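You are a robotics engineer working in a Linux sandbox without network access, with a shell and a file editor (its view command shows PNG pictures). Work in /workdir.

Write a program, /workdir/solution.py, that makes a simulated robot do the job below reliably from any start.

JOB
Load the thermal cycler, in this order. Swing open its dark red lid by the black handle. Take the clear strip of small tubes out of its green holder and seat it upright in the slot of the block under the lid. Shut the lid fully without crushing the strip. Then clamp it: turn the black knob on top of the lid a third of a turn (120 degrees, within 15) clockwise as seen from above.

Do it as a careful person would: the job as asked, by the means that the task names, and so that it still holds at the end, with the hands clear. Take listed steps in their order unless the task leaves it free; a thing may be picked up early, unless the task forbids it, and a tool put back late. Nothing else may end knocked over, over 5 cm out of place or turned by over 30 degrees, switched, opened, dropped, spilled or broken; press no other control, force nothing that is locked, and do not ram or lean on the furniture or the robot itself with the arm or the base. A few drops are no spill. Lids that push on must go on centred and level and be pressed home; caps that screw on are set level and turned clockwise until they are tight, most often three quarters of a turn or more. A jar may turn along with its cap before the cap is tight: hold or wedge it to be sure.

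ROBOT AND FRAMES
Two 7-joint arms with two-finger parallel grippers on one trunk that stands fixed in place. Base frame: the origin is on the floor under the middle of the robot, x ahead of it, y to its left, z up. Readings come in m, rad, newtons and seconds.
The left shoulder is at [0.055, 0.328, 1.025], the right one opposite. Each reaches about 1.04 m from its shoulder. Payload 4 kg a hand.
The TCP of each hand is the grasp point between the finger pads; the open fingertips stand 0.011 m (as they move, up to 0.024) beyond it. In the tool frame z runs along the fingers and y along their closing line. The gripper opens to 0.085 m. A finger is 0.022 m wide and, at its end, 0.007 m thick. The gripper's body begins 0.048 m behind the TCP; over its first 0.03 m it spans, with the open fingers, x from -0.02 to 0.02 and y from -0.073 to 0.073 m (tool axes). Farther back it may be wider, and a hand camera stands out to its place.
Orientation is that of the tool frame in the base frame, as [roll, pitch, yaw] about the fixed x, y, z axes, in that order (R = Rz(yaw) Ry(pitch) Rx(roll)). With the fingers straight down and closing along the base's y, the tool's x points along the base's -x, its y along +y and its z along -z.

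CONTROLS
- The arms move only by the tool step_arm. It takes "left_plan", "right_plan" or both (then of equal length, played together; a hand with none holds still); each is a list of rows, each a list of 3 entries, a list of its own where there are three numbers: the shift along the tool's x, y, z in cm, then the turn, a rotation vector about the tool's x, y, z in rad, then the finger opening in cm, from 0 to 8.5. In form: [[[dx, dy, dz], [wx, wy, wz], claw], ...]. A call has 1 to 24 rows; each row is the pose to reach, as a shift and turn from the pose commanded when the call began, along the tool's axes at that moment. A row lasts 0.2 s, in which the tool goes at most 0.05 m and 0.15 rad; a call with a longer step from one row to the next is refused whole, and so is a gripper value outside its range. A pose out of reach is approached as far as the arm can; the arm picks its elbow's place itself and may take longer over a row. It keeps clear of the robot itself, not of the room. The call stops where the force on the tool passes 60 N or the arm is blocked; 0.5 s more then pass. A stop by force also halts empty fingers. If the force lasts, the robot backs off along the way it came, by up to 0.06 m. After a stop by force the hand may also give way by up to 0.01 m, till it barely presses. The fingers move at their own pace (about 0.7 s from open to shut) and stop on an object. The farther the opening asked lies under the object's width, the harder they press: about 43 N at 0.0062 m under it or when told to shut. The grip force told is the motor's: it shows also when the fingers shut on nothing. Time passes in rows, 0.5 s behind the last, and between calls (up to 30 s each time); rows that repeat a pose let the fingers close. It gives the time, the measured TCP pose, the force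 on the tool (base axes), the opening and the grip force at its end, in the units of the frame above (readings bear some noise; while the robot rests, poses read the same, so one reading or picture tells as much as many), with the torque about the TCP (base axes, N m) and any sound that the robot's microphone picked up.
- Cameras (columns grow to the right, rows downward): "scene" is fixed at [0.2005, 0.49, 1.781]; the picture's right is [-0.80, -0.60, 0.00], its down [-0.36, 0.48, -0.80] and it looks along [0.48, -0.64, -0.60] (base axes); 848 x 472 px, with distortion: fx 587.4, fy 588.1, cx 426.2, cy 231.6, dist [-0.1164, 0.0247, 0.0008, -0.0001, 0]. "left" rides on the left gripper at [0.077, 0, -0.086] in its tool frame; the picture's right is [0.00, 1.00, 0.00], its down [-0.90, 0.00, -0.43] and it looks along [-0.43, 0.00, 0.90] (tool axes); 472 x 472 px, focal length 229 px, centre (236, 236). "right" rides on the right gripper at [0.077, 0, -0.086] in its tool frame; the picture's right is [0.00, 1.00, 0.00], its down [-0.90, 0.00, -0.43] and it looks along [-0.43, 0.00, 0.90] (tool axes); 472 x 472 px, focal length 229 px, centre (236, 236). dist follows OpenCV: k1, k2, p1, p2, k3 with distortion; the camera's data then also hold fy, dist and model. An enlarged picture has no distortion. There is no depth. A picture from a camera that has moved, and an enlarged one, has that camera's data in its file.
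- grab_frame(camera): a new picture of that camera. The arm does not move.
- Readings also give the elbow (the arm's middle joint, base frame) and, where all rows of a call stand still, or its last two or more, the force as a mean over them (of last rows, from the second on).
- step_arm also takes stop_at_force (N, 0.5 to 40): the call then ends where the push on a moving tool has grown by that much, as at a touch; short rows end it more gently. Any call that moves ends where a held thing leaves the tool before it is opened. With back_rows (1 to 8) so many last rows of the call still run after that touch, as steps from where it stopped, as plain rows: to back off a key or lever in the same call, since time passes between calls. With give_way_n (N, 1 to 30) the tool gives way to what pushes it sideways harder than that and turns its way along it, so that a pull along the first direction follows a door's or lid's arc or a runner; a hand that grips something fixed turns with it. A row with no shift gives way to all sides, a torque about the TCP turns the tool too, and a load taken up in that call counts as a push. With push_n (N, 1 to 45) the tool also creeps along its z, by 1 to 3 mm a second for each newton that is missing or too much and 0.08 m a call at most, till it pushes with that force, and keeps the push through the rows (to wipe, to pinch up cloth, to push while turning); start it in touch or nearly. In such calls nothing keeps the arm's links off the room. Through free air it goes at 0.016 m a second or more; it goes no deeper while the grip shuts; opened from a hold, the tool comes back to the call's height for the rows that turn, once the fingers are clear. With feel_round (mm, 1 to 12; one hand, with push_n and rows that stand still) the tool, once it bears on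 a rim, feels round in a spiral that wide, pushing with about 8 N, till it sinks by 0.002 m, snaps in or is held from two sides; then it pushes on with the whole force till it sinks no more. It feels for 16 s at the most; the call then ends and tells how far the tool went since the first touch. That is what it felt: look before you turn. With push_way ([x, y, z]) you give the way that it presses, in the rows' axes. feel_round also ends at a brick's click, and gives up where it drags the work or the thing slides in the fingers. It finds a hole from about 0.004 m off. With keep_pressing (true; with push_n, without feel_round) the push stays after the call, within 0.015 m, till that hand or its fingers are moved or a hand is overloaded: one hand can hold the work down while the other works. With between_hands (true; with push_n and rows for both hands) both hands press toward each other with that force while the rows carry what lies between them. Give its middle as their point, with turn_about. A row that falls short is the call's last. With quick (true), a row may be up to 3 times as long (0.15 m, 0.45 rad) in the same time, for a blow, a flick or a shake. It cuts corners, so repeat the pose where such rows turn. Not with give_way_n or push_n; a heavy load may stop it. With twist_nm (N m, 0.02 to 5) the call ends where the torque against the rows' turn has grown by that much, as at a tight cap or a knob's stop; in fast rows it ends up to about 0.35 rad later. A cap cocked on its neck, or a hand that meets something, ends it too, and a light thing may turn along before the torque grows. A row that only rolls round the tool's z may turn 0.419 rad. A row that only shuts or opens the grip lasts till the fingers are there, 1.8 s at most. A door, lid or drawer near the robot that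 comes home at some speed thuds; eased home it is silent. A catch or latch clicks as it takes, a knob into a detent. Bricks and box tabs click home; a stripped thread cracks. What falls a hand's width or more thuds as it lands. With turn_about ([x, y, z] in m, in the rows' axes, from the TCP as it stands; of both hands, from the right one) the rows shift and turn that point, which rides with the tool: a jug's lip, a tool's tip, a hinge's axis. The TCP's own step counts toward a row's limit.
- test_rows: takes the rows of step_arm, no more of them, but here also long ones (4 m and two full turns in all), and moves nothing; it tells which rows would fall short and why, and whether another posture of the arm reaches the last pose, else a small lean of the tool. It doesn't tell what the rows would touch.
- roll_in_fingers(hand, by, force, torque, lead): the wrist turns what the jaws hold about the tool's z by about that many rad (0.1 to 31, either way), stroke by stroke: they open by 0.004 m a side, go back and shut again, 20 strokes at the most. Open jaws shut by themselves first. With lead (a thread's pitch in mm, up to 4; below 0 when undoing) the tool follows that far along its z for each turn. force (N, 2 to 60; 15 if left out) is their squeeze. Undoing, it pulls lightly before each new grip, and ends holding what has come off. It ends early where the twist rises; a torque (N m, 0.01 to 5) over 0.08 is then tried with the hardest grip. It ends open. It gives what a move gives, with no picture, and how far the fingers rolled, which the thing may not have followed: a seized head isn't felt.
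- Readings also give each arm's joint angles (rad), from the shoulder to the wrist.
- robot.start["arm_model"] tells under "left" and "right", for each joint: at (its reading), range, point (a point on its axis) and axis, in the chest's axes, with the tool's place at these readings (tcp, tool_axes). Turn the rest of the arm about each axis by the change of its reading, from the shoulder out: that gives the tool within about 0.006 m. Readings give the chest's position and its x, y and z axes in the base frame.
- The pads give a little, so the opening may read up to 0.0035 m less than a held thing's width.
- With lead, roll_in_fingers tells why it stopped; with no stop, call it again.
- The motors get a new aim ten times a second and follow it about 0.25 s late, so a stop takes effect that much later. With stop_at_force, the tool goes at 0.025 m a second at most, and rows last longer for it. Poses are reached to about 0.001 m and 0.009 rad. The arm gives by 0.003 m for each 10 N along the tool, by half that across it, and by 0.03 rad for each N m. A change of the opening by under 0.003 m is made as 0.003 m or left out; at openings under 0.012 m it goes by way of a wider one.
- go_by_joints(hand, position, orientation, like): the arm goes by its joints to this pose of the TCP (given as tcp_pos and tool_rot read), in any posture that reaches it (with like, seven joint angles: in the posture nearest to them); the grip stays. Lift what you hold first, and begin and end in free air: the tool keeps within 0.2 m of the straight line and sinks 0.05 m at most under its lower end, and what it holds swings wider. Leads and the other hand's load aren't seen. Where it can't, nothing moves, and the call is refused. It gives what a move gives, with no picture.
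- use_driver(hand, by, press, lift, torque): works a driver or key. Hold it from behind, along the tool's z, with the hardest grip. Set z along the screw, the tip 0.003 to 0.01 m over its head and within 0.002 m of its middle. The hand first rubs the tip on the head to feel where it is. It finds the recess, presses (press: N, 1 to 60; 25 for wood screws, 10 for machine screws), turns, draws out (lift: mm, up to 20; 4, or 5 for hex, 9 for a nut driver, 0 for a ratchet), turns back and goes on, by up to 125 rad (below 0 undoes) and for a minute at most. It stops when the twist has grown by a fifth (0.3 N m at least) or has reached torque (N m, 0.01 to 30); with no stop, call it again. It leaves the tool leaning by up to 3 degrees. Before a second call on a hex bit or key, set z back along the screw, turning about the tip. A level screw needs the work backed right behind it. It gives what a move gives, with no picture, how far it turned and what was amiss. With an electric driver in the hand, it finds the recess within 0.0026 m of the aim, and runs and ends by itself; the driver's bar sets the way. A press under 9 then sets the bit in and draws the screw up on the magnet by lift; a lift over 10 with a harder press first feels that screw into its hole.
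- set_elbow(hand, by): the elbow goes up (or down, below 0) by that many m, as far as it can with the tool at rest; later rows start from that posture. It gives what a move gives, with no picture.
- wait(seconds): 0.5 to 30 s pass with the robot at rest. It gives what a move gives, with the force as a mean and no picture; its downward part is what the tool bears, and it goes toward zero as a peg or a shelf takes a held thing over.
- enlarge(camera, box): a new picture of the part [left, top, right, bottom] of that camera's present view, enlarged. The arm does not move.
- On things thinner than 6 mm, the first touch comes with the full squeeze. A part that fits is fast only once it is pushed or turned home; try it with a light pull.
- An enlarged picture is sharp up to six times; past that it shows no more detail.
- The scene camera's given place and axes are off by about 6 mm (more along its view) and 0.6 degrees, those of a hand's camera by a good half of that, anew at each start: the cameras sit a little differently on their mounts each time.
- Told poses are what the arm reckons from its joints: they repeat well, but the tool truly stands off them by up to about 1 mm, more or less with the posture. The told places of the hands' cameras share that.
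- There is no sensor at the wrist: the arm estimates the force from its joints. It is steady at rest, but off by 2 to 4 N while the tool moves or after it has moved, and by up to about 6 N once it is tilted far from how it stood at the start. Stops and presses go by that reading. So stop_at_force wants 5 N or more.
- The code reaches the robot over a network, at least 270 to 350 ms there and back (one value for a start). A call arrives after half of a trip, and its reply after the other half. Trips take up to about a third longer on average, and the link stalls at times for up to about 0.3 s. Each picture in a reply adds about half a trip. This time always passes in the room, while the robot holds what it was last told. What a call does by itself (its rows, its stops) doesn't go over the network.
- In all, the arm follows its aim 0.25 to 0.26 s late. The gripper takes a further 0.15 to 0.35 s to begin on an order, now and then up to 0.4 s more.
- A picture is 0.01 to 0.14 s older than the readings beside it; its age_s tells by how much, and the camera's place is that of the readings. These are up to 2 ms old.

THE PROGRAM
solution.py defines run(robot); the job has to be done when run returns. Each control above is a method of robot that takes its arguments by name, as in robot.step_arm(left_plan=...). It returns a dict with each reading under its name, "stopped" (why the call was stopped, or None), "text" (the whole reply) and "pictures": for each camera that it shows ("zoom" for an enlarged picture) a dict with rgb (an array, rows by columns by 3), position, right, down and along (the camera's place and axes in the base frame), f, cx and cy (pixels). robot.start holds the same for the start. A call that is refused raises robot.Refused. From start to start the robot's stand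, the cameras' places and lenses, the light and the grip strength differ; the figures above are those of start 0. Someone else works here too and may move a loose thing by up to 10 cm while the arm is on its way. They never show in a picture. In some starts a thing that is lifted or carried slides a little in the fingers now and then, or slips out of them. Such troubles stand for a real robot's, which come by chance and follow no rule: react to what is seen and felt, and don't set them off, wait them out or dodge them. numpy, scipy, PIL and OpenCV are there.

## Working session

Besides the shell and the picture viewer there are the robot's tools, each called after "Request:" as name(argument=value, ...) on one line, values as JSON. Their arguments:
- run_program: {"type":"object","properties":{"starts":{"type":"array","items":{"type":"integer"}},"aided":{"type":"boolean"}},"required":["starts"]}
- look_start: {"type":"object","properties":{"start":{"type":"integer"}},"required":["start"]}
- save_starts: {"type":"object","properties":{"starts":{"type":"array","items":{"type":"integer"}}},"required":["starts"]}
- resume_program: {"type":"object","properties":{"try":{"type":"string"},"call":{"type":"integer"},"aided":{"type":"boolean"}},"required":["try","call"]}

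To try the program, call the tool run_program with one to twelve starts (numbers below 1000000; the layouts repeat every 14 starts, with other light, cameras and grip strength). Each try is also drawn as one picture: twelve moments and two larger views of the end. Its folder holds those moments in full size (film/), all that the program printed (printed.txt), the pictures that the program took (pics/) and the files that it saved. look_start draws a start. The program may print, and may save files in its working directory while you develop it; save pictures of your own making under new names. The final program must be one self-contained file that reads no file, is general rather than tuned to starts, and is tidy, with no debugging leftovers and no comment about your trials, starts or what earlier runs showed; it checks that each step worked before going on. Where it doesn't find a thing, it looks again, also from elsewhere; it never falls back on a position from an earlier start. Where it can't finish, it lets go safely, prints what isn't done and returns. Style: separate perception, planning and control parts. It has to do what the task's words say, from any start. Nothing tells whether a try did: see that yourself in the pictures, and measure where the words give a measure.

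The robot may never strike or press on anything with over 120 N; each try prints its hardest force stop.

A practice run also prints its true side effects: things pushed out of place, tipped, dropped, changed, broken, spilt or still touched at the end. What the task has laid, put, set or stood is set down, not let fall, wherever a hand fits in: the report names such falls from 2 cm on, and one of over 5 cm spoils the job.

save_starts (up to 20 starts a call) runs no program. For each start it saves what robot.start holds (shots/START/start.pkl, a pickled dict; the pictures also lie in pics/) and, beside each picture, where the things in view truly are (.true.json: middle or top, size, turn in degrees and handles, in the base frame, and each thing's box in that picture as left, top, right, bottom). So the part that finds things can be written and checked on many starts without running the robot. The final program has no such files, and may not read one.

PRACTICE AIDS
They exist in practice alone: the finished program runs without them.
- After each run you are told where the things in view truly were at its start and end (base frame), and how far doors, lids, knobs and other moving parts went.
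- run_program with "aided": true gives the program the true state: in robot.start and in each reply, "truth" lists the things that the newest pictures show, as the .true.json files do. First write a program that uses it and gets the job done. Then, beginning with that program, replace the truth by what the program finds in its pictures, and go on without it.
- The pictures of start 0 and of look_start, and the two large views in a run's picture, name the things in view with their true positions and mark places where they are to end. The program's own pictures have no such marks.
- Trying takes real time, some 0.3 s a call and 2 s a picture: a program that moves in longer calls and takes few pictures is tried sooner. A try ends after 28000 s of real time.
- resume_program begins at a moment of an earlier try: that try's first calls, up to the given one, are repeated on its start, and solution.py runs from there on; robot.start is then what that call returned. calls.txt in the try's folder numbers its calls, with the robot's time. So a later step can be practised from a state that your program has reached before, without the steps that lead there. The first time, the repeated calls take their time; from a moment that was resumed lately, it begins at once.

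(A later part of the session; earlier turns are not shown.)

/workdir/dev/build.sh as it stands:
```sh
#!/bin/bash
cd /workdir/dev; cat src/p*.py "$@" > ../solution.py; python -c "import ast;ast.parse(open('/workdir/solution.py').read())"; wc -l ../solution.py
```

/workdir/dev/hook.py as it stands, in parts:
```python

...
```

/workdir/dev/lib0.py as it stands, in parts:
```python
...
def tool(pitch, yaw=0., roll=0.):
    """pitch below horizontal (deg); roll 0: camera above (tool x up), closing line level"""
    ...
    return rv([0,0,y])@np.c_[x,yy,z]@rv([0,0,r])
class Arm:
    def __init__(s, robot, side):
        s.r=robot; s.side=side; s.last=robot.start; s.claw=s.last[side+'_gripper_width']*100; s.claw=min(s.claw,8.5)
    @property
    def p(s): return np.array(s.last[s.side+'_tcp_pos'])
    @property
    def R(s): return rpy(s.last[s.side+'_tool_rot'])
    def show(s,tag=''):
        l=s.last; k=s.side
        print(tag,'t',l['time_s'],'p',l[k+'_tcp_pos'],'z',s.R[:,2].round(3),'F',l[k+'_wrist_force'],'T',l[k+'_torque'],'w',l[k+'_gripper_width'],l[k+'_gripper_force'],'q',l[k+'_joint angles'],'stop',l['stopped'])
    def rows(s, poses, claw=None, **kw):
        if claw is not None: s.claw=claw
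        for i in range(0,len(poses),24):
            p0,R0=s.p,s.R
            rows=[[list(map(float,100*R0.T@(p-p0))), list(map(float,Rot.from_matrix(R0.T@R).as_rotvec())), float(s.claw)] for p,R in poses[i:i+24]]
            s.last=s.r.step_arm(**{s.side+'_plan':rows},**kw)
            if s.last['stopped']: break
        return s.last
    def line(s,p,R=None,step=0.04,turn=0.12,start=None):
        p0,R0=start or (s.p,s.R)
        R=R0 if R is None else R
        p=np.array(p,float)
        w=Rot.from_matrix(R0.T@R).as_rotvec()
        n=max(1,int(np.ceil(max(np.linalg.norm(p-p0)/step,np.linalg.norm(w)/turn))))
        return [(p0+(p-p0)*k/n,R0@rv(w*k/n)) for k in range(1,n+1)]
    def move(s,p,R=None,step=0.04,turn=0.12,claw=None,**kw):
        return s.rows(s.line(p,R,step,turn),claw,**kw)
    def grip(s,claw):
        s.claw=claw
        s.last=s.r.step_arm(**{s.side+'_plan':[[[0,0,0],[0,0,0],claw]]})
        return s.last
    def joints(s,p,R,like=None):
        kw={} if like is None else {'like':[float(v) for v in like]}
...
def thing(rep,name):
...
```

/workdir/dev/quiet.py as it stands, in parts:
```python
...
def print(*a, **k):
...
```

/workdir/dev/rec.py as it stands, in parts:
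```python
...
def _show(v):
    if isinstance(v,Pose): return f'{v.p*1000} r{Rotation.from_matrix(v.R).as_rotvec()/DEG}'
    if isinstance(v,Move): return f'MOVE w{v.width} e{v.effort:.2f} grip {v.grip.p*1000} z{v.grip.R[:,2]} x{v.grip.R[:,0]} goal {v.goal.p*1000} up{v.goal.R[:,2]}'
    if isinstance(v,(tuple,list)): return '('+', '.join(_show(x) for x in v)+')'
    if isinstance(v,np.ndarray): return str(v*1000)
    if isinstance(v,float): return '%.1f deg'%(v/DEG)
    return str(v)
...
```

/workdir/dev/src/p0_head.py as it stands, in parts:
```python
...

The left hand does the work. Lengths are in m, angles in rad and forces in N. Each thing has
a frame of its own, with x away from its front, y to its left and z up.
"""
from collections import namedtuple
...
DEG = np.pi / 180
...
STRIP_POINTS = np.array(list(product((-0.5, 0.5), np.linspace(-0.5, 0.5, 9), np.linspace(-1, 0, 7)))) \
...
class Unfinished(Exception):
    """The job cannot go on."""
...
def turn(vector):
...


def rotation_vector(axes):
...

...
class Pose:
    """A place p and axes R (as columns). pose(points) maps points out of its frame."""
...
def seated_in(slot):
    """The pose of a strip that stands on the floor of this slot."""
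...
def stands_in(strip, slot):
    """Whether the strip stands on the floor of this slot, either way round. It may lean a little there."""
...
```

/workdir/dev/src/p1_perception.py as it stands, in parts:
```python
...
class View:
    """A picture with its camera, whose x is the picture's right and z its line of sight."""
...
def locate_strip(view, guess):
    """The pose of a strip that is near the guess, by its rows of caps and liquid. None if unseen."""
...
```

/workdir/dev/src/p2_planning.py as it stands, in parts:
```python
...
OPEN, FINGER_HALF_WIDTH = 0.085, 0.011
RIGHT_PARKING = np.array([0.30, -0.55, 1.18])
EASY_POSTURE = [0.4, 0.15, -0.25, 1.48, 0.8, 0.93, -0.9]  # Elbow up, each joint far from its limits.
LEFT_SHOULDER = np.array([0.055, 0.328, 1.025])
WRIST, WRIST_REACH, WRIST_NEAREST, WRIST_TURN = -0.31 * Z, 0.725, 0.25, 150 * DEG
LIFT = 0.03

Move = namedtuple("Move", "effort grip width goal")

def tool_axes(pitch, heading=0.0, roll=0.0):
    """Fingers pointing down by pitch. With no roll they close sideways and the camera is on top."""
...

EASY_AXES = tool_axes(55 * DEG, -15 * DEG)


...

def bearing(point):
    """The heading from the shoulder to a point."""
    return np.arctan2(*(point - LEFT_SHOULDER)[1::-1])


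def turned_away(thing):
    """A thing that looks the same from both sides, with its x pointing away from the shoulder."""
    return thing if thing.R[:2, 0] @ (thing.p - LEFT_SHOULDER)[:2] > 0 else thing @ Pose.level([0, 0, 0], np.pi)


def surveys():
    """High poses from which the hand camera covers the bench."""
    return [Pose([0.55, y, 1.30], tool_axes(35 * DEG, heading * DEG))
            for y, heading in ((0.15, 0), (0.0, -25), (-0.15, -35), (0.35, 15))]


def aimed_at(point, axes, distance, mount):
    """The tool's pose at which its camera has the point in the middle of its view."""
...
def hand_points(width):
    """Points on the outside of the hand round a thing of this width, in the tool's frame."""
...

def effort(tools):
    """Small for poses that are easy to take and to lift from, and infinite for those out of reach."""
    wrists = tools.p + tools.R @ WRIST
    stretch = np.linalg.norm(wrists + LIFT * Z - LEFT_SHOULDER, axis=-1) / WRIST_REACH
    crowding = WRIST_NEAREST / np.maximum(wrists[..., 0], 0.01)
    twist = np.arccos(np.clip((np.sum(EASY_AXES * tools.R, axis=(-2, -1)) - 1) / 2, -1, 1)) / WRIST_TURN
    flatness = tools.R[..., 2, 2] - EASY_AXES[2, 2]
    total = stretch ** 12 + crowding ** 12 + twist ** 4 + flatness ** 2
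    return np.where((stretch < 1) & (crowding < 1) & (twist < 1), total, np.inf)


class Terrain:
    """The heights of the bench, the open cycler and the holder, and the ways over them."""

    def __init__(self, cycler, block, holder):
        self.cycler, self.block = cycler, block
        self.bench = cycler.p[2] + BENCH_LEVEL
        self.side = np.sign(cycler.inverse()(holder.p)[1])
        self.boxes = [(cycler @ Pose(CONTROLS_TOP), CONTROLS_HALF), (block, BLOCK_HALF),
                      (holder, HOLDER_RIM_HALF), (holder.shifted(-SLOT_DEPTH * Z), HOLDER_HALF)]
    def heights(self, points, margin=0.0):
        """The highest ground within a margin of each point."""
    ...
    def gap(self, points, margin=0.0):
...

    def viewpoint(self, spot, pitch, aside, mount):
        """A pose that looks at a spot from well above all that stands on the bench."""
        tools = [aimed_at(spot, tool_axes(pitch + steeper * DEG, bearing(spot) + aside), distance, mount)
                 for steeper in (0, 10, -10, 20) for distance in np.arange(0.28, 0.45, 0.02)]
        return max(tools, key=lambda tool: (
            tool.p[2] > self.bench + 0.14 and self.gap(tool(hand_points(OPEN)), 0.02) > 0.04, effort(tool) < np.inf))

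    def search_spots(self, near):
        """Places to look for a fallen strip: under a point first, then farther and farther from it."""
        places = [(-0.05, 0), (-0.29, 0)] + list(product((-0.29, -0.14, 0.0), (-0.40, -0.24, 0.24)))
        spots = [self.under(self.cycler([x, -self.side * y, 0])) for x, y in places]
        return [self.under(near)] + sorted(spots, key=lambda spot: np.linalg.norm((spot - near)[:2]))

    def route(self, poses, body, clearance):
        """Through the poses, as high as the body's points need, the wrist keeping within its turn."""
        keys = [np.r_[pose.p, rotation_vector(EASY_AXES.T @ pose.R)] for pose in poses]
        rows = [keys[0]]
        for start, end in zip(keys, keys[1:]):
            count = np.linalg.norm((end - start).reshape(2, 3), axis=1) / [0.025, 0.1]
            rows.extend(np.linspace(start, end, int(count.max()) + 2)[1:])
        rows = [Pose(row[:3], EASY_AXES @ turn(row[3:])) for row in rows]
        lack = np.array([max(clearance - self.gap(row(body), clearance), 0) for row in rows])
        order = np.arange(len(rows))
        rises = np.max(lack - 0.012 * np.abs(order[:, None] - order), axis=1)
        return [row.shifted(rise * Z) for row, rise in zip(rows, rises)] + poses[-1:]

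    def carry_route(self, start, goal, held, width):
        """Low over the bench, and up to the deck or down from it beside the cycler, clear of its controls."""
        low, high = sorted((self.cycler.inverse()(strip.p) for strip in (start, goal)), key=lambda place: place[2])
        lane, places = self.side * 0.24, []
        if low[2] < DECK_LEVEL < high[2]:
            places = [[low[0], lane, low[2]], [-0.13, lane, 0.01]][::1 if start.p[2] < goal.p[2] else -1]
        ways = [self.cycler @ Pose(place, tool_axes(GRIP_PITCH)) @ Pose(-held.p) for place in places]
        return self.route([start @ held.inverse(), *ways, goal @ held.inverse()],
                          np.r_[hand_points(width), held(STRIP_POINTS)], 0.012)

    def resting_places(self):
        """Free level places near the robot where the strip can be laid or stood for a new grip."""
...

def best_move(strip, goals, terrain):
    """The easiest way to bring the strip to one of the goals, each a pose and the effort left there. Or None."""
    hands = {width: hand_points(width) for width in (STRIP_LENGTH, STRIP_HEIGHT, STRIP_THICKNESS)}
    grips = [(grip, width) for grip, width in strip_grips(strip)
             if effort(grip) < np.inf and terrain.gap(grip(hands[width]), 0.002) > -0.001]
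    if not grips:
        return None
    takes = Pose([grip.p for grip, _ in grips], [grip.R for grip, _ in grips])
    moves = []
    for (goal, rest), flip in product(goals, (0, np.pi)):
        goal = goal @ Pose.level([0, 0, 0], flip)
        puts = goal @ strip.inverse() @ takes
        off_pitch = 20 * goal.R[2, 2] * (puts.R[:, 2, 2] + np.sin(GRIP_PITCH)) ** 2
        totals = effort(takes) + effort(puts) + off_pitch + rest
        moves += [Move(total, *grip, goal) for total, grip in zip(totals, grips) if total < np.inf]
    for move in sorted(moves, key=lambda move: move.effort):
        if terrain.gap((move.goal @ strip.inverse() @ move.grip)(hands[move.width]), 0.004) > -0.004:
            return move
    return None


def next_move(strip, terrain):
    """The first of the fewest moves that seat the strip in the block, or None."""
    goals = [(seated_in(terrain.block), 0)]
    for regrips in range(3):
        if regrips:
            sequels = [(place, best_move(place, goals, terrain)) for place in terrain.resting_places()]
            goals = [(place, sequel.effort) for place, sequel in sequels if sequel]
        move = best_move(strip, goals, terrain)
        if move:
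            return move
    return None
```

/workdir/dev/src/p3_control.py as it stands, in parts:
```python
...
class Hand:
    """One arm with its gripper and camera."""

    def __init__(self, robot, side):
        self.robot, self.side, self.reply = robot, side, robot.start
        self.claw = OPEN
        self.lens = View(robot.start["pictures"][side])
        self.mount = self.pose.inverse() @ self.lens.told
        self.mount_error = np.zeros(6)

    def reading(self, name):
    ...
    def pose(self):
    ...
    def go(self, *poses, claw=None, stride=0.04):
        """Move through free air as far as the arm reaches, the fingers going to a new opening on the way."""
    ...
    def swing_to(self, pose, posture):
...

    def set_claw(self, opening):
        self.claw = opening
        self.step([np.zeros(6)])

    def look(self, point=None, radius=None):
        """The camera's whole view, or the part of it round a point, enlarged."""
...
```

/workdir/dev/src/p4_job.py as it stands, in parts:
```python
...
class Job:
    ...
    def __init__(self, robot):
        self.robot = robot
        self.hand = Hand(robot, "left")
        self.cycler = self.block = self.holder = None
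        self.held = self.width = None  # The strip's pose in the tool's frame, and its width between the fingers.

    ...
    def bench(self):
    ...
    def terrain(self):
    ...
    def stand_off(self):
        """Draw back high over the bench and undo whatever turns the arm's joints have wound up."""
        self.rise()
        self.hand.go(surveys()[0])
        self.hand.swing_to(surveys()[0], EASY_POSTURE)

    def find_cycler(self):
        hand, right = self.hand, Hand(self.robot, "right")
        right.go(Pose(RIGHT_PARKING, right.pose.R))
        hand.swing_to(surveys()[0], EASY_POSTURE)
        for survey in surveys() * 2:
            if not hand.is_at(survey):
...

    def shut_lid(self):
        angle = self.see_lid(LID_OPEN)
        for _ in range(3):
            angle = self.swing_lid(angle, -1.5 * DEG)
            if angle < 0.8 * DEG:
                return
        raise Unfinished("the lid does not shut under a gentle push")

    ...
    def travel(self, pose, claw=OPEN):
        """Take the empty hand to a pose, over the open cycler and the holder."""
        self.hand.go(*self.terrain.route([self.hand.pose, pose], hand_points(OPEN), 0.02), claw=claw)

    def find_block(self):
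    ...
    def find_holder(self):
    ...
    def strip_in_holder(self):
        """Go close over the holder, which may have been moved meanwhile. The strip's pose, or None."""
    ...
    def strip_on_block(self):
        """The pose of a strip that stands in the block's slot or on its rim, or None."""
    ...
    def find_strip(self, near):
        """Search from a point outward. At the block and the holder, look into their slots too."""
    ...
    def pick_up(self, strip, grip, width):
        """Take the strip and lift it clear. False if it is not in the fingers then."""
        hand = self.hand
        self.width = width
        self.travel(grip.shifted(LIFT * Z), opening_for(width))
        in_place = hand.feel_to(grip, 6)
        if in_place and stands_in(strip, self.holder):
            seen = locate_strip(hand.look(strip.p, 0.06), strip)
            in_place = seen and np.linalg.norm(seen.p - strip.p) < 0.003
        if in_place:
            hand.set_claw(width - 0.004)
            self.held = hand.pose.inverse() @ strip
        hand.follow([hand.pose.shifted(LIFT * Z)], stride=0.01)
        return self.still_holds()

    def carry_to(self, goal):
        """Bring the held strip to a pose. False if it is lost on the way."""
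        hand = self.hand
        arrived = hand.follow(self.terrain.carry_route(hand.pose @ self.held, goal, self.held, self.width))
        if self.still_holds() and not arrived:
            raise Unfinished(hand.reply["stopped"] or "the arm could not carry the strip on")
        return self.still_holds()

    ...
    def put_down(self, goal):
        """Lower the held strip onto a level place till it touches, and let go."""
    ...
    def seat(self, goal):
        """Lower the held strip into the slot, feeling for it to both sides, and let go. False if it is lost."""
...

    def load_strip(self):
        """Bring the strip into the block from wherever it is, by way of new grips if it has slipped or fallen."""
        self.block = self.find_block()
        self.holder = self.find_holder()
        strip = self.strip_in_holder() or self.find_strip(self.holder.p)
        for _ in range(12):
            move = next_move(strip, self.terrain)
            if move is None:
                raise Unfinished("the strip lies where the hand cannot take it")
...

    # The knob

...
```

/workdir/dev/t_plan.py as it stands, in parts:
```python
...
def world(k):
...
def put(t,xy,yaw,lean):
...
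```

```bash
cd /workdir/dev; cp -r src old/src_v2; python - <<'E'
p='src/p0_head.py'; s=open(p).read()
s=s.replace('''The left hand does the work. Lengths are in m, angles in rad and forces in N. Each thing has
a frame of its own, with x away from its front, y to its left and z up.
''','''The left hand does the work; the right one only fetches a strip that has fallen out of its reach.
Lengths are in m, angles in rad and forces in N. Each thing has a frame of its own, with x away
from its front, y to its left and z up.
''')
open(p,'w').write(s)

p='src/p2_planning.py'; s=open(p).read()
def rep(a,b):
    global s
    assert s.count(a)==1,(a,s.count(a))
    s=s.replace(a,b)
rep('''RIGHT_PARKING = np.array([0.30, -0.55, 1.18])
''','')
rep('''LEFT_SHOULDER = np.array([0.055, 0.328, 1.025])
''','')
rep('''namedtuple("Move", "effort grip width goal")''','''namedtuple("Move", "effort arm grip width goal")''')
rep('''EASY_AXES = tool_axes(55 * DEG, -15 * DEG)
''','''class Arm:
    """Where an arm stands and which poses suit it. sign is 1 on the left and -1 on the right."""

    def __init__(self, side, sign):
        self.side, self.shoulder = side, np.array([0.055, sign * 0.328, 1.025])
        self.easy_axes = tool_axes(55 * DEG, -sign * 15 * DEG)
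        self.ready = Pose([0.55, sign * 0.15, 1.30], tool_axes(35 * DEG))
        self.parking = Pose([0.30, sign * 0.55, 1.18], tool_axes(90 * DEG, np.pi))

    def bearing(self, point):
        return np.arctan2(*(point - self.shoulder)[1::-1])

    def effort(self, tools):
        """Small for poses that are easy to take and to lift from, and infinite for those out of reach."""
        wrists = tools.p + tools.R @ WRIST
        stretch = np.linalg.norm(wrists + LIFT * Z - self.shoulder, axis=-1) / WRIST_REACH
        crowding = WRIST_NEAREST / np.maximum(wrists[..., 0], 0.01)
        twist = np.arccos(np.clip((np.sum(self.easy_axes * tools.R, axis=(-2, -1)) - 1) / 2, -1, 1)) / WRIST_TURN
        flatness = tools.R[..., 2, 2] - self.easy_axes[2, 2]
        total = stretch ** 12 + crowding ** 12 + twist ** 4 + flatness ** 2
        return np.where((stretch < 1) & (crowding < 1) & (twist < 1), total, np.inf)


LEFT, RIGHT = Arm("left", 1), Arm("right", -1)
''')
rep('''def bearing(point):
    """The heading from the shoulder to a point."""
    return np.arctan2(*(point - LEFT_SHOULDER)[1::-1])


''','')
rep('(thing.p - LEFT_SHOULDER)','(thing.p - LEFT.shoulder)')
rep('''    return [Pose([0.55, y, 1.30], tool_axes(35 * DEG, heading * DEG))
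            for y, heading in ((0.15, 0), (0.0, -25), (-0.15, -35), (0.35, 15))]
''','''    return [Pose(LEFT.ready.p + aside * Y, turn(heading * DEG * Z) @ LEFT.ready.R)
            for aside, heading in ((0, 0), (-0.15, -25), (-0.30, -35), (0.20, 15))]
''')
i=s.index('def effort(tools):'); j=s.index('class Terrain')
s=s[:i]+s[j:]
i=s.index('    def viewpoint('); j=s.index('    def search_spots')
s=s[:i]+'''    def viewpoint(self, spot, pitch, aside, mount):
        """A pose with a free view of a spot, well above all that stands on the bench."""
        def merits(tool):
            is_high = tool.p[2] > self.bench + 0.14 and self.gap(tool(hand_points(OPEN)), 0.02) > 0.04
            sight_line = np.linspace(spot + 0.02 * Z, tool(mount.p), 30)
            return is_high, LEFT.effort(tool) < np.inf, self.gap(sight_line, 0.005) > 0

        return max((aimed_at(spot, tool_axes(pitch + steeper * DEG, LEFT.bearing(spot) + aside), distance, mount)
                    for steeper in (0, 10, -10, 20, 30, 40) for distance in np.arange(0.28, 0.45, 0.02)), key=merits)

'''+s[j:]
rep('def route(self, poses, body, clearance):','def route(self, arm, poses, body, clearance):')
rep('rotation_vector(EASY_AXES.T @ pose.R)','rotation_vector(arm.easy_axes.T @ pose.R)')
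rep('EASY_AXES @ turn(row[3:])','arm.easy_axes @ turn(row[3:])')
rep('def carry_route(self, start, goal, held, width):','def carry_route(self, arm, start, goal, held, width):')
rep('self.route([start @','self.route(arm, [start @')
rep('def best_move(strip, goals, terrain):','def best_move(arm, strip, goals, terrain):')
rep('if effort(grip) < np.inf and','if arm.effort(grip) < np.inf and')
rep('totals = effort(takes) + effort(puts)','totals = arm.effort(takes) + arm.effort(puts)')
rep('Move(total, *grip, goal)','Move(total, arm, *grip, goal)')
rep('best_move(place, goals, terrain)','best_move(LEFT, place, goals, terrain)')
rep('''        move = best_move(strip, goals, terrain)
        if move:
            return move
    return None
''','''        move = best_move(LEFT, strip, goals, terrain)
        if move:
            return move
    return best_move(RIGHT, strip, goals, terrain)
''')
open(p,'w').write(s)

p='src/p3_control.py'; s=open(p).read()
rep('''    def __init__(self, robot, side):
        self.robot, self.side, self.reply = robot, side, robot.start
        self.claw = OPEN
        self.lens = View(robot.start["pictures"][side])
''','''    def __init__(self, robot, arm):
        self.robot, self.arm, self.side, self.reply = robot, arm, arm.side, robot.start
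        self.claw = OPEN
        self.first_posture = self.reading("joint angles")
        self.lens = View(robot.start["pictures"][self.side])
''')
rep('''    def set_claw(self, opening):''','''    def get_ready(self):
        self.swing_to(self.arm.ready, EASY_POSTURE)

    def park(self):
        self.swing_to(self.arm.parking, self.first_posture)

    def set_claw(self, opening):''')
open(p,'w').write(s)

p='src/p4_job.py'; s=open(p).read()
rep('''        self.hand = Hand(robot, "left")
''','''        self.hands = {arm: Hand(robot, arm) for arm in (LEFT, RIGHT)}
        self.hand = self.hands[LEFT]
''')
rep('''        self.hand.go(surveys()[0])
        self.hand.swing_to(surveys()[0], EASY_POSTURE)

    def find_cycler(self):
        hand, right = self.hand, Hand(self.robot, "right")
        right.go(Pose(RIGHT_PARKING, right.pose.R))
        hand.swing_to(surveys()[0], EASY_POSTURE)
''','''        self.hand.go(self.hand.arm.ready)
        self.hand.get_ready()

    def change_to(self, arm):
        if arm is not self.hand.arm:
            self.stand_off()
            self.hand.park()
            self.hand = self.hands[arm]
            self.hand.get_ready()

    def find_cycler(self):
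        hand = self.hand
        self.hands[RIGHT].park()
        hand.get_ready()
''')
rep('''        self.hand.go(*self.terrain.route([self.hand.pose, pose], hand_points(OPEN), 0.02), claw=claw)
''','''        hand = self.hand
        hand.go(*self.terrain.route(hand.arm, [hand.pose, pose], hand_points(OPEN), 0.02), claw=claw)
''')
rep('self.terrain.carry_route(hand.pose @','self.terrain.carry_route(hand.arm, hand.pose @')
rep('''            seen = locate_strip(hand.look(strip.p, 0.06), strip)
            in_place = seen and np.linalg.norm(seen.p - strip.p) < 0.003
''','''            seen = locate_strip(hand.look(strip.p, 0.06), strip)
            in_place = seen and np.linalg.norm(seen.p - strip.p) < 0.005
''')
i=s.index('    def load_strip(self):'); j=s.index('    # The knob')
s=s[:i]+'''    def make_move(self, strip, move):
        """Take the strip toward the move's goal and find where it is afterwards."""
        self.change_to(move.arm)
        over_slot = False
        if self.pick_up(strip, move.grip, move.width):
            if stands_in(move.goal, self.block):
                over_slot = self.seat(move.goal)
            else:
                self.put_down(move.goal)
        last_place = self.hand.pose.p
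        self.change_to(LEFT)
        seen = self.strip_on_block() if over_slot else None
        return seen or self.find_strip(last_place)

    def load_strip(self):
        """Bring the strip into the block from wherever it is, by way of new grips if it has slipped or fallen."""
        self.block = self.find_block()
        self.holder = self.find_holder()
        strip = self.strip_in_holder() or self.find_strip(self.holder.p)
        for _ in range(12):
            move = next_move(strip, self.terrain)
            if move is None:
                raise Unfinished("the strip lies where neither hand can take it")
            strip = self.make_move(strip, move)
            if stands_in(strip, self.block):
                return
        raise Unfinished("the strip could not be seated")

'''+s[j:]
rep('''    def shut_lid(self):
''','''    def shut_lid(self):
        self.stand_off()
''')
open(p,'w').write(s)

p='rec.py'; s=open(p).read()
rep("f'MOVE w{v.width}","f'MOVE {v.arm.side} w{v.width}")
open(p,'w').write(s)
E
cat base.py; cat t_cover.py; cat t_fall.py | head -30
```

```text
import pickle,glob,sys,time,os
from mont import mont
SRC=''.join(open(f).read() for f in sorted(glob.glob('/workdir/dev/src/p*.py')))
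exec(SRC)
np.set_printoptions(precision=2,suppress=True,linewidth=170)
def th(tr,n):
    for t in tr or []:
        if t['name']==n: return t
RUNS=['../runs/004_start1']+sorted(glob.glob('../runs/005*'))
def load(r): return {s['tag']:s for s in pickle.load(open(r+'/shots.pkl','rb'))}
def draw(v,channel,outline,pose,reach=0.001,s=2):
    im=cv2.resize(v.rgb[:,:,::-1].astype(np.uint8),None,fx=s,fy=s)
    P=outline(pose.inverse()(v.camera.p))[:,0]
    for u in v.project(pose(P)): cv2.circle(im,tuple(int(a) for a in (u+0.5)*s),1,(0,255,255),-1)
    _,px,_,_=match_edges(v,channel(v),outline,pose,reach)
    for u in px: cv2.circle(im,tuple(int(a) for a in (u+0.5)*s),1,(255,255,0),-1)
    return im
def shots(r): return pickle.load(open(f'/workdir/runs/{r}/shots.pkl','rb'))
_C={}
def calib(r):
    f=f'/workdir/runs/{r}/calib.pkl'
    if not os.path.exists(f):
        c,m=locate_cycler([View(s['pic']) for s in shots(r) if s['tag'].endswith('find_cycler') and s['pic']['f']>240][-4:])
        pickle.dump((c.p,c.R,m),open(f,'wb'))
    p,R,m=pickle.load(open(f,'rb')); return Pose(p,R),m
def allruns(*pre): return [os.path.basename(d) for p in pre for d in sorted(glob.glob(f'/workdir/runs/{p}_*')) if os.path.exists(d+'/shots.pkl')]
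from t_plan import *
for k in ((0.9,0.09),):
    t=world(k); G=[[(seated_in(t.block),0)]]
    for _ in range(2):
        t0=time.time(); seq=[(p,best_move(p,G[-1],t)) for p in t.resting_places()]; G.append([(p,m.effort) for p,m in seq if m]); print(len(G[-1]),round(time.time()-t0,1),[(round(t.cycler.inverse()(p(-0.015*Z))[1],2),round(np.arctan2(p.R[1,2],p.R[0,2])/DEG)) for p,_ in G[-1]] if len(G)==2 else '')
    for lean in (90,0):
      for xy in ((-0.29,-0.24),(-0.22,-0.24),(-0.13,-0.24),(-0.08,-0.24),(-0.05,-0.3),(-0.10,-0.20),(-0.10,-0.18),(-0.2,-0.17),(-0.35,-0.24),(-0.27,0.0),(-0.08,-0.08),(-0.01,0),(-0.01,-0.09),(0.025,0)):
        out=''
        for yaw in range(-180,180,15):
            s=put(t,xy,yaw,lean); c='.'
            for i,g in enumerate(G):
                m=best_move(s,g,t)
                if m: c='D' if i==0 else {0.076:'eE',0.03:'tT',0.007:'fF'}[m.width][i-1]; break
            out+=c
        print(f'{k} {xy} lean{lean}'.ljust(42)+out,flush=True)
from base import *
def box(v,strip,im):
    C=strip([[x*.0035,y*.038,-z*.03] for x in (-1,1) for y in (-1,1) for z in (0,1)]); U=v.project(C)
    for i in range(8):
        for b in (1,2,4):
            if not i&b: cv2.line(im,tuple(U[i].round().astype(int).tolist()),tuple(U[i|b].round().astype(int).tolist()),(0,0,255) if not (i&1 or b==1) else (0,255,255),1)
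    return im
if __name__=='__main__':
  ims=[]
  for r in allruns('009'):
    c,m=calib(r); S=shots(r); t=th(S[-1]['truth'],'reaction tube strip'); tc=np.array(t['centre'])
    lvl=c.p[2]+(DECK_LEVEL if tc[2]>1 else BENCH_LEVEL)+0.008
    v=View(S[-3]['pic'],m); t0=time.time()
    row=find_tube_row(v,v.on_level([236,236],lvl),0.16); t1=time.time()
    if row is None: print(r,'no row'); continue
    V=[View(s['pic'],m) for s in S[-2:]]
    st=locate_fallen_strip(V,row); t2=time.time()
    if st is None: print(r,'no strip',(row.p-tc)*1000); continue
    print(r,(row.p-tc)*1000,'err',(st(-0.015*Z)-tc)*1000,'y',st.R[:,1],'up',st.R[:,2],'tilt',round(np.arccos(st.R[2,2])/DEG),t['tilt'],'yaw',round(wrap(st.yaw-(t['yaw']+90)*DEG,np.pi)/DEG,1),round(t1-t0,1),round(t2-t1,1))
    ims.append(box(V[0],st,S[-2]['pic']['rgb'][:,:,::-1].copy()))
  mont(ims,'../my/a.png',5,330)
```

```bash
cd /workdir/dev; cat > t_cover.py <<'E'
from t_plan import *
for k in ((0.9,0.09),(0.9,0.14)):
    t=world(k); G=[[(seated_in(t.block),0)]]
    for _ in range(2):
        t0=time.time(); seq=[(p,best_move(LEFT,p,G[-1],t)) for p in t.resting_places()]; G.append([(p,m.effort) for p,m in seq if m]); print(len(G[-1]),round(time.time()-t0,1))
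    for lean in (90,0):
      for xy in ((-0.29,-0.24),(-0.13,-0.24),(-0.05,-0.3),(-0.10,-0.20),(-0.10,-0.18),(-0.06,-0.17),(-0.10,-0.155),(-0.2,-0.17),(-0.2,-0.15),(-0.27,0.0),(-0.08,-0.08),(-0.01,-0.09),(0.025,0)):
        out=''
        for yaw in range(-180,180,15):
            s=put(t,xy,yaw,lean); c='.'
            if s(STRIP_POINTS)[:,2].min()>t.heights(t.cycler([*xy,0]))+0.002: out+=' '; continue
            for i,g in enumerate(G):
                m=best_move(LEFT,s,g,t)
                if m: c='D' if i==0 else {0.076:'eE',0.03:'tT',0.007:'fF'}[m.width][i-1]; break
            if c=='.' and best_move(RIGHT,s,G[-1],t): c='R'
            out+=c
        print(f'{k} {xy} lean{lean}'.ljust(42)+out,flush=True)
E
head -12 t_plan.py; time python t_cover.py
```

```text
from base import *
def world(k):
    c=Pose([*k,1.097]); return Terrain(c,c@Pose(BLOCK_TOP),Pose([k[0]-0.29,k[1]-0.24,0.925]))
def desc(T):
    z=T.R[:,2]; return 'p%.0f h%.0f tw%.0f d%.3f'%(np.arcsin(-z[2])/DEG,np.arctan2(z[1],z[0])/DEG,np.linalg.norm(rotation_vector(EASY_AXES.T@T.R))/DEG,np.linalg.norm(T(WRIST)-LEFT_SHOULDER))
def put(t,xy,yaw,lean):
    s=Pose(t.cycler([*xy,0]),turn(yaw*DEG*Z)@turn(lean*DEG*Y))@Pose(0.015*Z); return s.shifted(-t.gap(s(STRIP_POINTS))*Z)
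if __name__=='__main__':
  for k in ((0.85,0.09),(0.9,0.09)):
    t=world(k); h=t.boxes[2][0]
    t0=time.time(); m=move_to_block(seated_in(h),t); print('normal',desc(m.grip),(m.grip.p-seated_in(h).p)*1000,m.width,round(m.effort,2),round(time.time()-t0,2))
    t0=time.time(); seq=[(p,move_to_block(p,t)) for p in t.resting_places()]; print(len(seq),round(time.time()-t0,2))
19 1.9
64 2.1
(0.9, 0.09) (-0.29, -0.24) lean90         etDtttttteettttttDDDDeee
(0.9, 0.09) (-0.13, -0.24) lean90         eettttttEEEEEEttttttReee
(0.9, 0.09) (-0.05, -0.3) lean90          RRRtttRRREEERRRtttRRReee
(0.9, 0.09) (-0.1, -0.2) lean90           .eRRRR.tRRRR.ERRRR.tRRRR
(0.9, 0.09) (-0.1, -0.18) lean90          ..RRRR..RRRR...RRR..RRRR
(0.9, 0.09) (-0.06, -0.17) lean90         .  RRR..RR  .  .RR..RR  
(0.9, 0.09) (-0.1, -0.155) lean90              R..         ...    
(0.9, 0.09) (-0.2, -0.17) lean90          R  RRRtttR  R  .RRtttR  
(0.9, 0.09) (-0.2, -0.15) lean90                R           R     
(0.9, 0.09) (-0.27, 0.0) lean90           ee         EeE         e
(0.9, 0.09) (-0.08, -0.08) lean90         eetttttttEEEEtttttttDeee
(0.9, 0.09) (-0.01, -0.09) lean90         .  tttttRE  .  tttttRe  
(0.9, 0.09) (0.025, 0) lean90             .           .           
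(0.9, 0.09) (-0.29, -0.24) lean0          DDDffDDDDDDDDDDffDDDDDDD
(0.9, 0.09) (-0.13, -0.24) lean0          DDffffffRDDDDDffffffRDDD
(0.9, 0.09) (-0.05, -0.3) lean0           RRRfffRRRDDDRRRfffRRRDDD
(0.9, 0.09) (-0.1, -0.2) lean0            .DRRRR.fRRRR.DRRRR.fRRRR
(0.9, 0.09) (-0.1, -0.18) lean0           ...RRR..RRRR...RRR..RRRR
(0.9, 0.09) (-0.06, -0.17) lean0          ....RR..RRRR....RR..RRRR
(0.9, 0.09) (-0.1, -0.155) lean0              ....R       ....R   
(0.9, 0.09) (-0.2, -0.17) lean0           RR..RffffRRRRR..RffffRRR
(0.9, 0.09) (-0.2, -0.15) lean0                RRf         RRf    
(0.9, 0.09) (-0.27, 0.0) lean0            DDDf     fDDDDDf     fDD
(0.9, 0.09) (-0.08, -0.08) lean0          DDffffffDDDDDDffffffDDDD
(0.9, 0.09) (-0.01, -0.09) lean0          DRffffffRDDDDRffffffRDDD
(0.9, 0.09) (0.025, 0) lean0              D.         .D.         .
19 2.0
64 2.1
(0.9, 0.14) (-0.29, -0.24) lean90         etDtttttteettttttDDDDeee
(0.9, 0.14) (-0.13, -0.24) lean90         eettttttEEEEEEttttttReee
(0.9, 0.14) (-0.05, -0.3) lean90          eRRttttRREEEERRttttRReee
(0.9, 0.14) (-0.1, -0.2) lean90           .eRRRR.tRRRR.ERRRR.tRRRR
(0.9, 0.14) (-0.1, -0.18) lean90          ..eRRR..tRRR...RRR..tRRR
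(0.9, 0.14) (-0.06, -0.17) lean90         .  RRR..RR  .  .RR..RR  
(0.9, 0.14) (-0.1, -0.155) lean90              R..         ...    
(0.9, 0.14) (-0.2, -0.17) lean90          R  eRRtttt  R  .RRtttt  
(0.9, 0.14) (-0.2, -0.15) lean90                R           R     
(0.9, 0.14) (-0.27, 0.0) lean90           ee         EeE         e
(0.9, 0.14) (-0.08, -0.08) lean90         eeDttttttEEEEtttttttDeee
(0.9, 0.14) (-0.01, -0.09) lean90         .  tttttRE  .  tttttee  
(0.9, 0.14) (0.025, 0) lean90             e           .           
(0.9, 0.14) (-0.29, -0.24) lean0          DDDffDDDDDDDDDDffDDDDDDD
(0.9, 0.14) (-0.13, -0.24) lean0          DDffffffRDDDDDffffffRDDD
(0.9, 0.14) (-0.05, -0.3) lean0           DRfffffRRDDDDRfffffRRDDD
(0.9, 0.14) (-0.1, -0.2) lean0            .DRRRR.fRRRR.DRRRR.fRRRR
(0.9, 0.14) (-0.1, -0.18) lean0           ...RRR..fRRR...RRR..fRRR
(0.9, 0.14) (-0.06, -0.17) lean0          ....RR..RRRR....RR..RRRR
(0.9, 0.14) (-0.1, -0.155) lean0              ....f       ....f   
(0.9, 0.14) (-0.2, -0.17) lean0           RR..RfffffRRRR..RfffffRR
(0.9, 0.14) (-0.2, -0.15) lean0                RRf         RRf    
(0.9, 0.14) (-0.27, 0.0) lean0            DDDf     fDDDDDf     fDD
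(0.9, 0.14) (-0.08, -0.08) lean0          DDDfffffDDDDDDDfffffDDDD
(0.9, 0.14) (-0.01, -0.09) lean0          DDffffffRDDDDDffffffRDDD
(0.9, 0.14) (0.025, 0) lean0              D.         .D.         .
real	0m59.334s
user	0m59.399s
sys	0m0.055s
```

```bash
cd /workdir/dev; echo '
_SEED,_WHEN,_DROPS=3,(0.29,0.40),1' > e9.py; ./build.sh rec.py hook.py e9.py
```

```text
1285 ../solution.py
```

Request:
run_program(starts=[1,2,3,4], aided=true)

```text
start 1: the program ran to its end; ended at 108 s after 55 calls; force stops 0; side effects: strip was dropped, not set down; picture: runs/020_start1/film.png
truly, at the start (base frame, m): cycler lid middle [0.899, 0.09, 1.078], turned to -0.0 degrees (shut 0.0, open 95.0); reaction tube strip middle [0.61, -0.15, 0.929], turned -90.0 degrees; cycler clamp knob middle [0.9, 0.09, 1.108], turned to 0.0 degrees (shut 0.0, open 120.0); cuvette middle [0.64, 0.332, 0.939], turned -90.0 degrees; cuvette middle [0.64, 0.368, 0.939], turned -90.0 degrees; cuvette middle [0.64, 0.296, 0.939], turned -90.0 degrees; cuvette middle [0.64, 0.404, 0.939], turned -90.0 degrees; cuvette rack middle [0.64, 0.35, 0.921], turned -90.0 degrees; strip holder middle [0.61, -0.15, 0.917], turned -90.0 degrees; cycler cycles dial middle [0.693, 0.17, 0.981], turned to 0.0 degrees (shut 0.0, open 120.0); photometer power switch middle [0.696, 0.53, 0.97], turned to 7.0 degrees (shut -7.0, open 7.0); cycler start button middle [0.702, 0.095, 0.98], slid to -0.0 (shut 0.0, open 0.004); gel tank lid middle [0.795, -0.35, 0.976], turned to -0.0 degrees (shut 0.0, open 105.0)
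truly, at the end (base frame, m): cycler lid middle [1.021, 0.09, 1.168], turned to 77.0 degrees (shut 0.0, open 95.0); reaction tube strip middle [0.782, -0.091, 0.913], turned -174.0 degrees; cycler block top [0.89, 0.09, 1.043], turned -90.0 degrees; cycler stop button middle [0.702, 0.045, 0.98], slid to -0.0 (shut 0.0, open 0.004); cycler start button middle [0.702, 0.095, 0.98], slid to -0.0 (shut 0.0, open 0.004); cycler power switch middle [0.703, -0.008, 0.983], turned to 7.0 degrees (shut -7.0, open 7.0); cycler cycles dial middle [0.693, 0.17, 0.981], turned to 0.0 degrees (shut 0.0, open 120.0); thermal cycler middle [0.86, 0.09, 0.982], turned -90.0 degrees; cuvette middle [0.64, 0.296, 0.939], turned -90.0 degrees; strip holder middle [0.61, -0.15, 0.917], turned -90.0 degrees; cuvette rack middle [0.64, 0.35, 0.921], turned -90.0 degrees; glass beaker middle [0.9, -0.16, 0.965], turned -90.0 degrees; tip box lid middle [0.95, 0.3, 0.962], turned -82.0 degrees; pipette tip box middle [0.95, 0.3, 0.936], turned -82.0 degrees; gel bench top drawer middle [0.771, -0.15, 0.753], slid to 0.0 (shut 0.0, open 0.4)
truly, parts that move: cycler lid turns from 0 (shut) to 95 (open) degrees: -0 at the start, -0 to 77 on the way, 77 at the end; cycler clamp knob turns from 0 (shut) to 120 (open) degrees: 0 at the start, 0 to 0 on the way, 0 at the end; cycler cycles dial turns from 0 (shut) to 120 (open) degrees: 0 at the start, 0 to 0 on the way, 0 at the end; photometer power switch turns from -7 (shut) to 7 (open) degrees: 7 at the start, 7 to 7 on the way, 7 at the end; cycler start button slides from 0 (shut) to 4 (open) mm: -0 at the start, -0 to -0 on the way, -0 at the end; gel tank lid turns from 0 (shut) to 105 (open) degrees: -0 at the start, -0 to -0 on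 the way, -0 at the end; cycler stop button slides from 0 (shut) to 4 (open) mm: -0 at the start, -0 to -0 on the way, -0 at the end; cycler power switch turns from -7 (shut) to 7 (open) degrees: 7 at the start, 7 to 7 on the way, 7 at the end
Stopped: the strip lies where neither hand can take it. Not done: seat the strip, shut the lid, turn the knob, clear the hand.

start 2: the program ran to its end; ended at 188 s after 85 calls; force stops 0; side effects: none; picture: runs/020_start2/film.png
truly, at the start (base frame, m): cycler lid middle [0.899, 0.14, 1.078], turned to -0.0 degrees (shut 0.0, open 95.0); reaction tube strip middle [0.61, -0.1, 0.929], turned -90.0 degrees; cycler clamp knob middle [0.9, 0.14, 1.108], turned to 0.0 degrees (shut 0.0, open 120.0); cuvette middle [0.64, 0.346, 0.939], turned -90.0 degrees; cuvette middle [0.64, 0.382, 0.939], turned -90.0 degrees; cuvette middle [0.64, 0.418, 0.939], turned -90.0 degrees; cuvette rack middle [0.64, 0.4, 0.921], turned -90.0 degrees; cuvette middle [0.64, 0.454, 0.939], turned -90.0 degrees; cycler cycles dial middle [0.693, 0.22, 0.981], turned to 0.0 degrees (shut 0.0, open 120.0); strip holder middle [0.61, -0.1, 0.917], turned -90.0 degrees; gel tank volts dial middle [0.77, -0.425, 0.985], turned to 0.0 degrees (shut 0.0, open 120.0); photometer power switch middle [0.696, 0.58, 0.97], turned to 7.0 degrees (shut -7.0, open 7.0); gel tank lid middle [0.795, -0.3, 0.976], turned to -0.0 degrees (shut 0.0, open 105.0)
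truly, at the end (base frame, m): cycler lid middle [1.021, 0.14, 1.168], turned to 77.2 degrees (shut 0.0, open 95.0); reaction tube strip middle [0.566, -0.094, 0.915], turned -86.0 degrees; cycler block top [0.89, 0.14, 1.043], turned -90.0 degrees; strip holder middle [0.61, -0.1, 0.917], turned -90.0 degrees; cycler power switch middle [0.703, 0.042, 0.983], turned to 7.0 degrees (shut -7.0, open 7.0); cycler stop button middle [0.702, 0.095, 0.98], slid to -0.0 (shut 0.0, open 0.004); cycler start button middle [0.702, 0.145, 0.98], slid to -0.0 (shut 0.0, open 0.004); gel bench top drawer middle [0.771, -0.1, 0.753], slid to 0.0 (shut 0.0, open 0.4); gel tank lid middle [0.795, -0.3, 0.976], turned to -0.0 degrees (shut 0.0, open 105.0); cycler cycles dial middle [0.693, 0.22, 0.981], turned to 0.0 degrees (shut 0.0, open 120.0); glass beaker middle [0.9, -0.11, 0.965], turned -90.0 degrees; gel tank volts dial middle [0.77, -0.425, 0.985], turned to 0.0 degrees (shut 0.0, open 120.0); thermal cycler middle [0.86, 0.14, 0.982], turned -90.0 degrees; electrophoresis tank middle [0.8, -0.4, 0.941], turned -90.0 degrees; gel tray middle [0.64, -0.66, 0.925], turned -90.0 degrees; cuvette middle [0.64, 0.346, 0.939], turned -90.0 degrees
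truly, parts that move: cycler lid turns from 0 (shut) to 95 (open) degrees: -0 at the start, -0 to 77.2 on the way, 77.2 at the end; cycler clamp knob turns from 0 (shut) to 120 (open) degrees: 0 at the start, 0 to 0 on the way, 0 at the end; cycler cycles dial turns from 0 (shut) to 120 (open) degrees: 0 at the start, 0 to 0 on the way, 0 at the end; gel tank volts dial turns from 0 (shut) to 120 (open) degrees: 0 at the start, 0 to 0 on the way, 0 at the end; photometer power switch turns from -7 (shut) to 7 (open) degrees: 7 at the start, 7 to 7 on the way, 7 at the end; gel tank lid turns from 0 (shut) to 105 (open) degrees: -0 at the start, -0 to -0 on the way, -0 at the end; cycler power switch turns from -7 (shut) to 7 (open) degrees: 7 at the start, 7 to 7 on the way, 7 at the end; cycler start button slides from 0 (shut) to 4 (open) mm: -0 at the start, -0 to -0 on the way, -0 at the end
Stopped: the arm could not carry the strip on. Not done: seat the strip, shut the lid, turn the knob, clear the hand.

start 3: the program ran to its end; ended at 133 s after 63 calls; force stops 0; side effects: none; picture: runs/020_start3/film.png
truly, at the start (base frame, m): cycler lid middle [0.849, 0.09, 1.078], turned to -0.0 degrees (shut 0.0, open 95.0); reaction tube strip middle [0.56, -0.15, 0.929], turned -90.0 degrees; cycler clamp knob middle [0.85, 0.09, 1.108], turned to 0.0 degrees (shut 0.0, open 120.0); cuvette middle [0.59, 0.332, 0.939], turned -90.0 degrees; cuvette middle [0.59, 0.368, 0.939], turned -90.0 degrees; cuvette middle [0.59, 0.296, 0.939], turned -90.0 degrees; cuvette middle [0.59, 0.404, 0.939], turned -90.0 degrees; cuvette rack middle [0.59, 0.35, 0.921], turned -90.0 degrees; strip holder middle [0.56, -0.15, 0.917], turned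 -90.0 degrees; cycler cycles dial middle [0.643, 0.17, 0.981], turned to 0.0 degrees (shut 0.0, open 120.0); cycler start button middle [0.652, 0.095, 0.98], slid to -0.0 (shut 0.0, open 0.004); gel tank volts dial middle [0.72, -0.475, 0.985], turned to 0.0 degrees (shut 0.0, open 120.0); gel tank lid middle [0.745, -0.35, 0.976], turned to -0.0 degrees (shut 0.0, open 105.0); cycler stop button middle [0.652, 0.045, 0.98], slid to -0.0 (shut 0.0, open 0.004); gel tank run button middle [0.72, -0.54, 0.978], slid to -0.0 (shut 0.0, open 0.004)
truly, at the end (base frame, m): cycler lid middle [0.971, 0.09, 1.168], turned to 77.0 degrees (shut 0.0, open 95.0); reaction tube strip middle [0.696, -0.122, 0.948], turned -6.0 degrees; cycler block top [0.84, 0.09, 1.043], turned -90.0 degrees; cycler clamp knob middle [1.0, 0.09, 1.173], turned to 0.0 degrees (shut 0.0, open 120.0); cycler power switch middle [0.653, -0.008, 0.983], turned to 7.0 degrees (shut -7.0, open 7.0); strip holder middle [0.56, -0.15, 0.917], turned -90.0 degrees; cycler stop button middle [0.652, 0.045, 0.98], slid to -0.0 (shut 0.0, open 0.004); glass beaker middle [0.85, -0.16, 0.965], turned -90.0 degrees; cycler start button middle [0.652, 0.095, 0.98], slid to -0.0 (shut 0.0, open 0.004); gel bench top drawer middle [0.721, -0.15, 0.753], slid to 0.0 (shut 0.0, open 0.4); gel tank lid middle [0.745, -0.35, 0.976], turned to -0.0 degrees (shut 0.0, open 105.0); thermal cycler middle [0.81, 0.09, 0.982], turned -90.0 degrees; cycler cycles dial middle [0.643, 0.17, 0.981], turned to 0.0 degrees (shut 0.0, open 120.0); gel tank volts dial middle [0.72, -0.475, 0.985], turned to 0.0 degrees (shut 0.0, open 120.0); electrophoresis tank middle [0.75, -0.45, 0.941], turned -90.0 degrees; gel tray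 middle [0.59, -0.71, 0.925], turned -90.0 degrees
truly, parts that move: cycler lid turns from 0 (shut) to 95 (open) degrees: -0 at the start, -0 to 77 on the way, 77 at the end; cycler clamp knob turns from 0 (shut) to 120 (open) degrees: 0 at the start, 0 to 0 on the way, 0 at the end; cycler cycles dial turns from 0 (shut) to 120 (open) degrees: 0 at the start, 0 to 0 on the way, 0 at the end; cycler start button slides from 0 (shut) to 4 (open) mm: -0 at the start, -0 to -0 on the way, -0 at the end; gel tank volts dial turns from 0 (shut) to 120 (open) degrees: 0 at the start, 0 to 0 on the way, 0 at the end; gel tank lid turns from 0 (shut) to 105 (open) degrees: -0 at the start, -0 to -0 on the way, -0 at the end; cycler stop button slides from 0 (shut) to 4 (open) mm: -0 at the start, -0 to -0 on the way, -0 at the end; gel tank run button slides from 0 (shut) to 4 (open) mm: -0 at the start, -0 to -0 on the way, -0 at the end
Stopped: the arm could not carry the strip on. Not done: seat the strip, shut the lid, turn the knob, clear the hand.

start 4: the program ran to its end; ended at 188 s after 100 calls; force stops 0; side effects: none; picture: runs/020_start4/film.png
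truly, at the start (base frame, m): cycler lid middle [0.899, 0.09, 1.078], turned to -0.0 degrees (shut 0.0, open 95.0); reaction tube strip middle [0.61, -0.15, 0.929], turned -90.0 degrees; cycler clamp knob middle [0.9, 0.09, 1.108], turned to 0.0 degrees (shut 0.0, open 120.0); cuvette middle [0.64, 0.332, 0.939], turned -90.0 degrees; cuvette middle [0.64, 0.368, 0.939], turned -90.0 degrees; cuvette middle [0.64, 0.296, 0.939], turned -90.0 degrees; cuvette middle [0.64, 0.404, 0.939], turned -90.0 degrees; cuvette rack middle [0.64, 0.35, 0.921], turned -90.0 degrees; strip holder middle [0.61, -0.15, 0.917], turned -90.0 degrees; cycler cycles dial middle [0.693, 0.17, 0.981], turned to 0.0 degrees (shut 0.0, open 120.0); photometer power switch middle [0.696, 0.53, 0.97], turned to 7.0 degrees (shut -7.0, open 7.0); cycler start button middle [0.702, 0.095, 0.98], slid to -0.0 (shut 0.0, open 0.004); gel tank volts dial middle [0.77, -0.475, 0.985], turned to 0.0 degrees (shut 0.0, open 120.0); gel tank lid middle [0.795, -0.35, 0.976], turned to -0.0 degrees (shut 0.0, open 105.0)
truly, at the end (base frame, m): cycler lid middle [0.899, 0.09, 1.078], turned to -0.0 degrees (shut 0.0, open 95.0); reaction tube strip middle [0.89, 0.089, 1.058], turned -90.0 degrees; cycler block top [0.89, 0.09, 1.043], turned -90.0 degrees; cycler clamp knob middle [0.9, 0.09, 1.108], turned to 120.0 degrees (shut 0.0, open 120.0); cycler start button middle [0.702, 0.095, 0.98], slid to -0.0 (shut 0.0, open 0.004); cycler stop button middle [0.702, 0.045, 0.98], slid to -0.0 (shut 0.0, open 0.004); cycler cycles dial middle [0.693, 0.17, 0.981], turned to 0.0 degrees (shut 0.0, open 120.0); cycler power switch middle [0.703, -0.008, 0.983], turned to 7.0 degrees (shut -7.0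, open 7.0); thermal cycler middle [0.86, 0.09, 0.982], turned -90.0 degrees; cuvette middle [0.64, 0.296, 0.939], turned -90.0 degrees; cuvette middle [0.64, 0.332, 0.939], turned -90.0 degrees; tip box lid middle [0.95, 0.3, 0.962], turned -82.0 degrees; strip holder middle [0.61, -0.15, 0.917], turned -90.0 degrees; cuvette rack middle [0.64, 0.35, 0.921], turned -90.0 degrees; glass beaker middle [0.9, -0.16, 0.965], turned -90.0 degrees; pipette tip box middle [0.95, 0.3, 0.936], turned -82.0 degrees
truly, parts that move: cycler lid turns from 0 (shut) to 95 (open) degrees: -0 at the start, -0 to 78.1 on the way, -0 at the end; cycler clamp knob turns from 0 (shut) to 120 (open) degrees: 0 at the start, 0 to 120 on the way, 120 at the end; cycler cycles dial turns from 0 (shut) to 120 (open) degrees: 0 at the start, 0 to 0 on the way, 0 at the end; photometer power switch turns from -7 (shut) to 7 (open) degrees: 7 at the start, 7 to 7 on the way, 7 at the end; cycler start button slides from 0 (shut) to 4 (open) mm: -0 at the start, -0 to -0 on the way, -0 at the end; gel tank volts dial turns from 0 (shut) to 120 (open) degrees: 0 at the start, 0 to 0 on the way, 0 at the end; gel tank lid turns from 0 (shut) to 105 (open) degrees: -0 at the start, -0 to -0 on the way, -0 at the end; cycler stop button slides from 0 (shut) to 4 (open) mm: -0 at the start, -0 to -0 on the way, -0 at the end
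The strip is seated, and the lid is shut and clamped.
```

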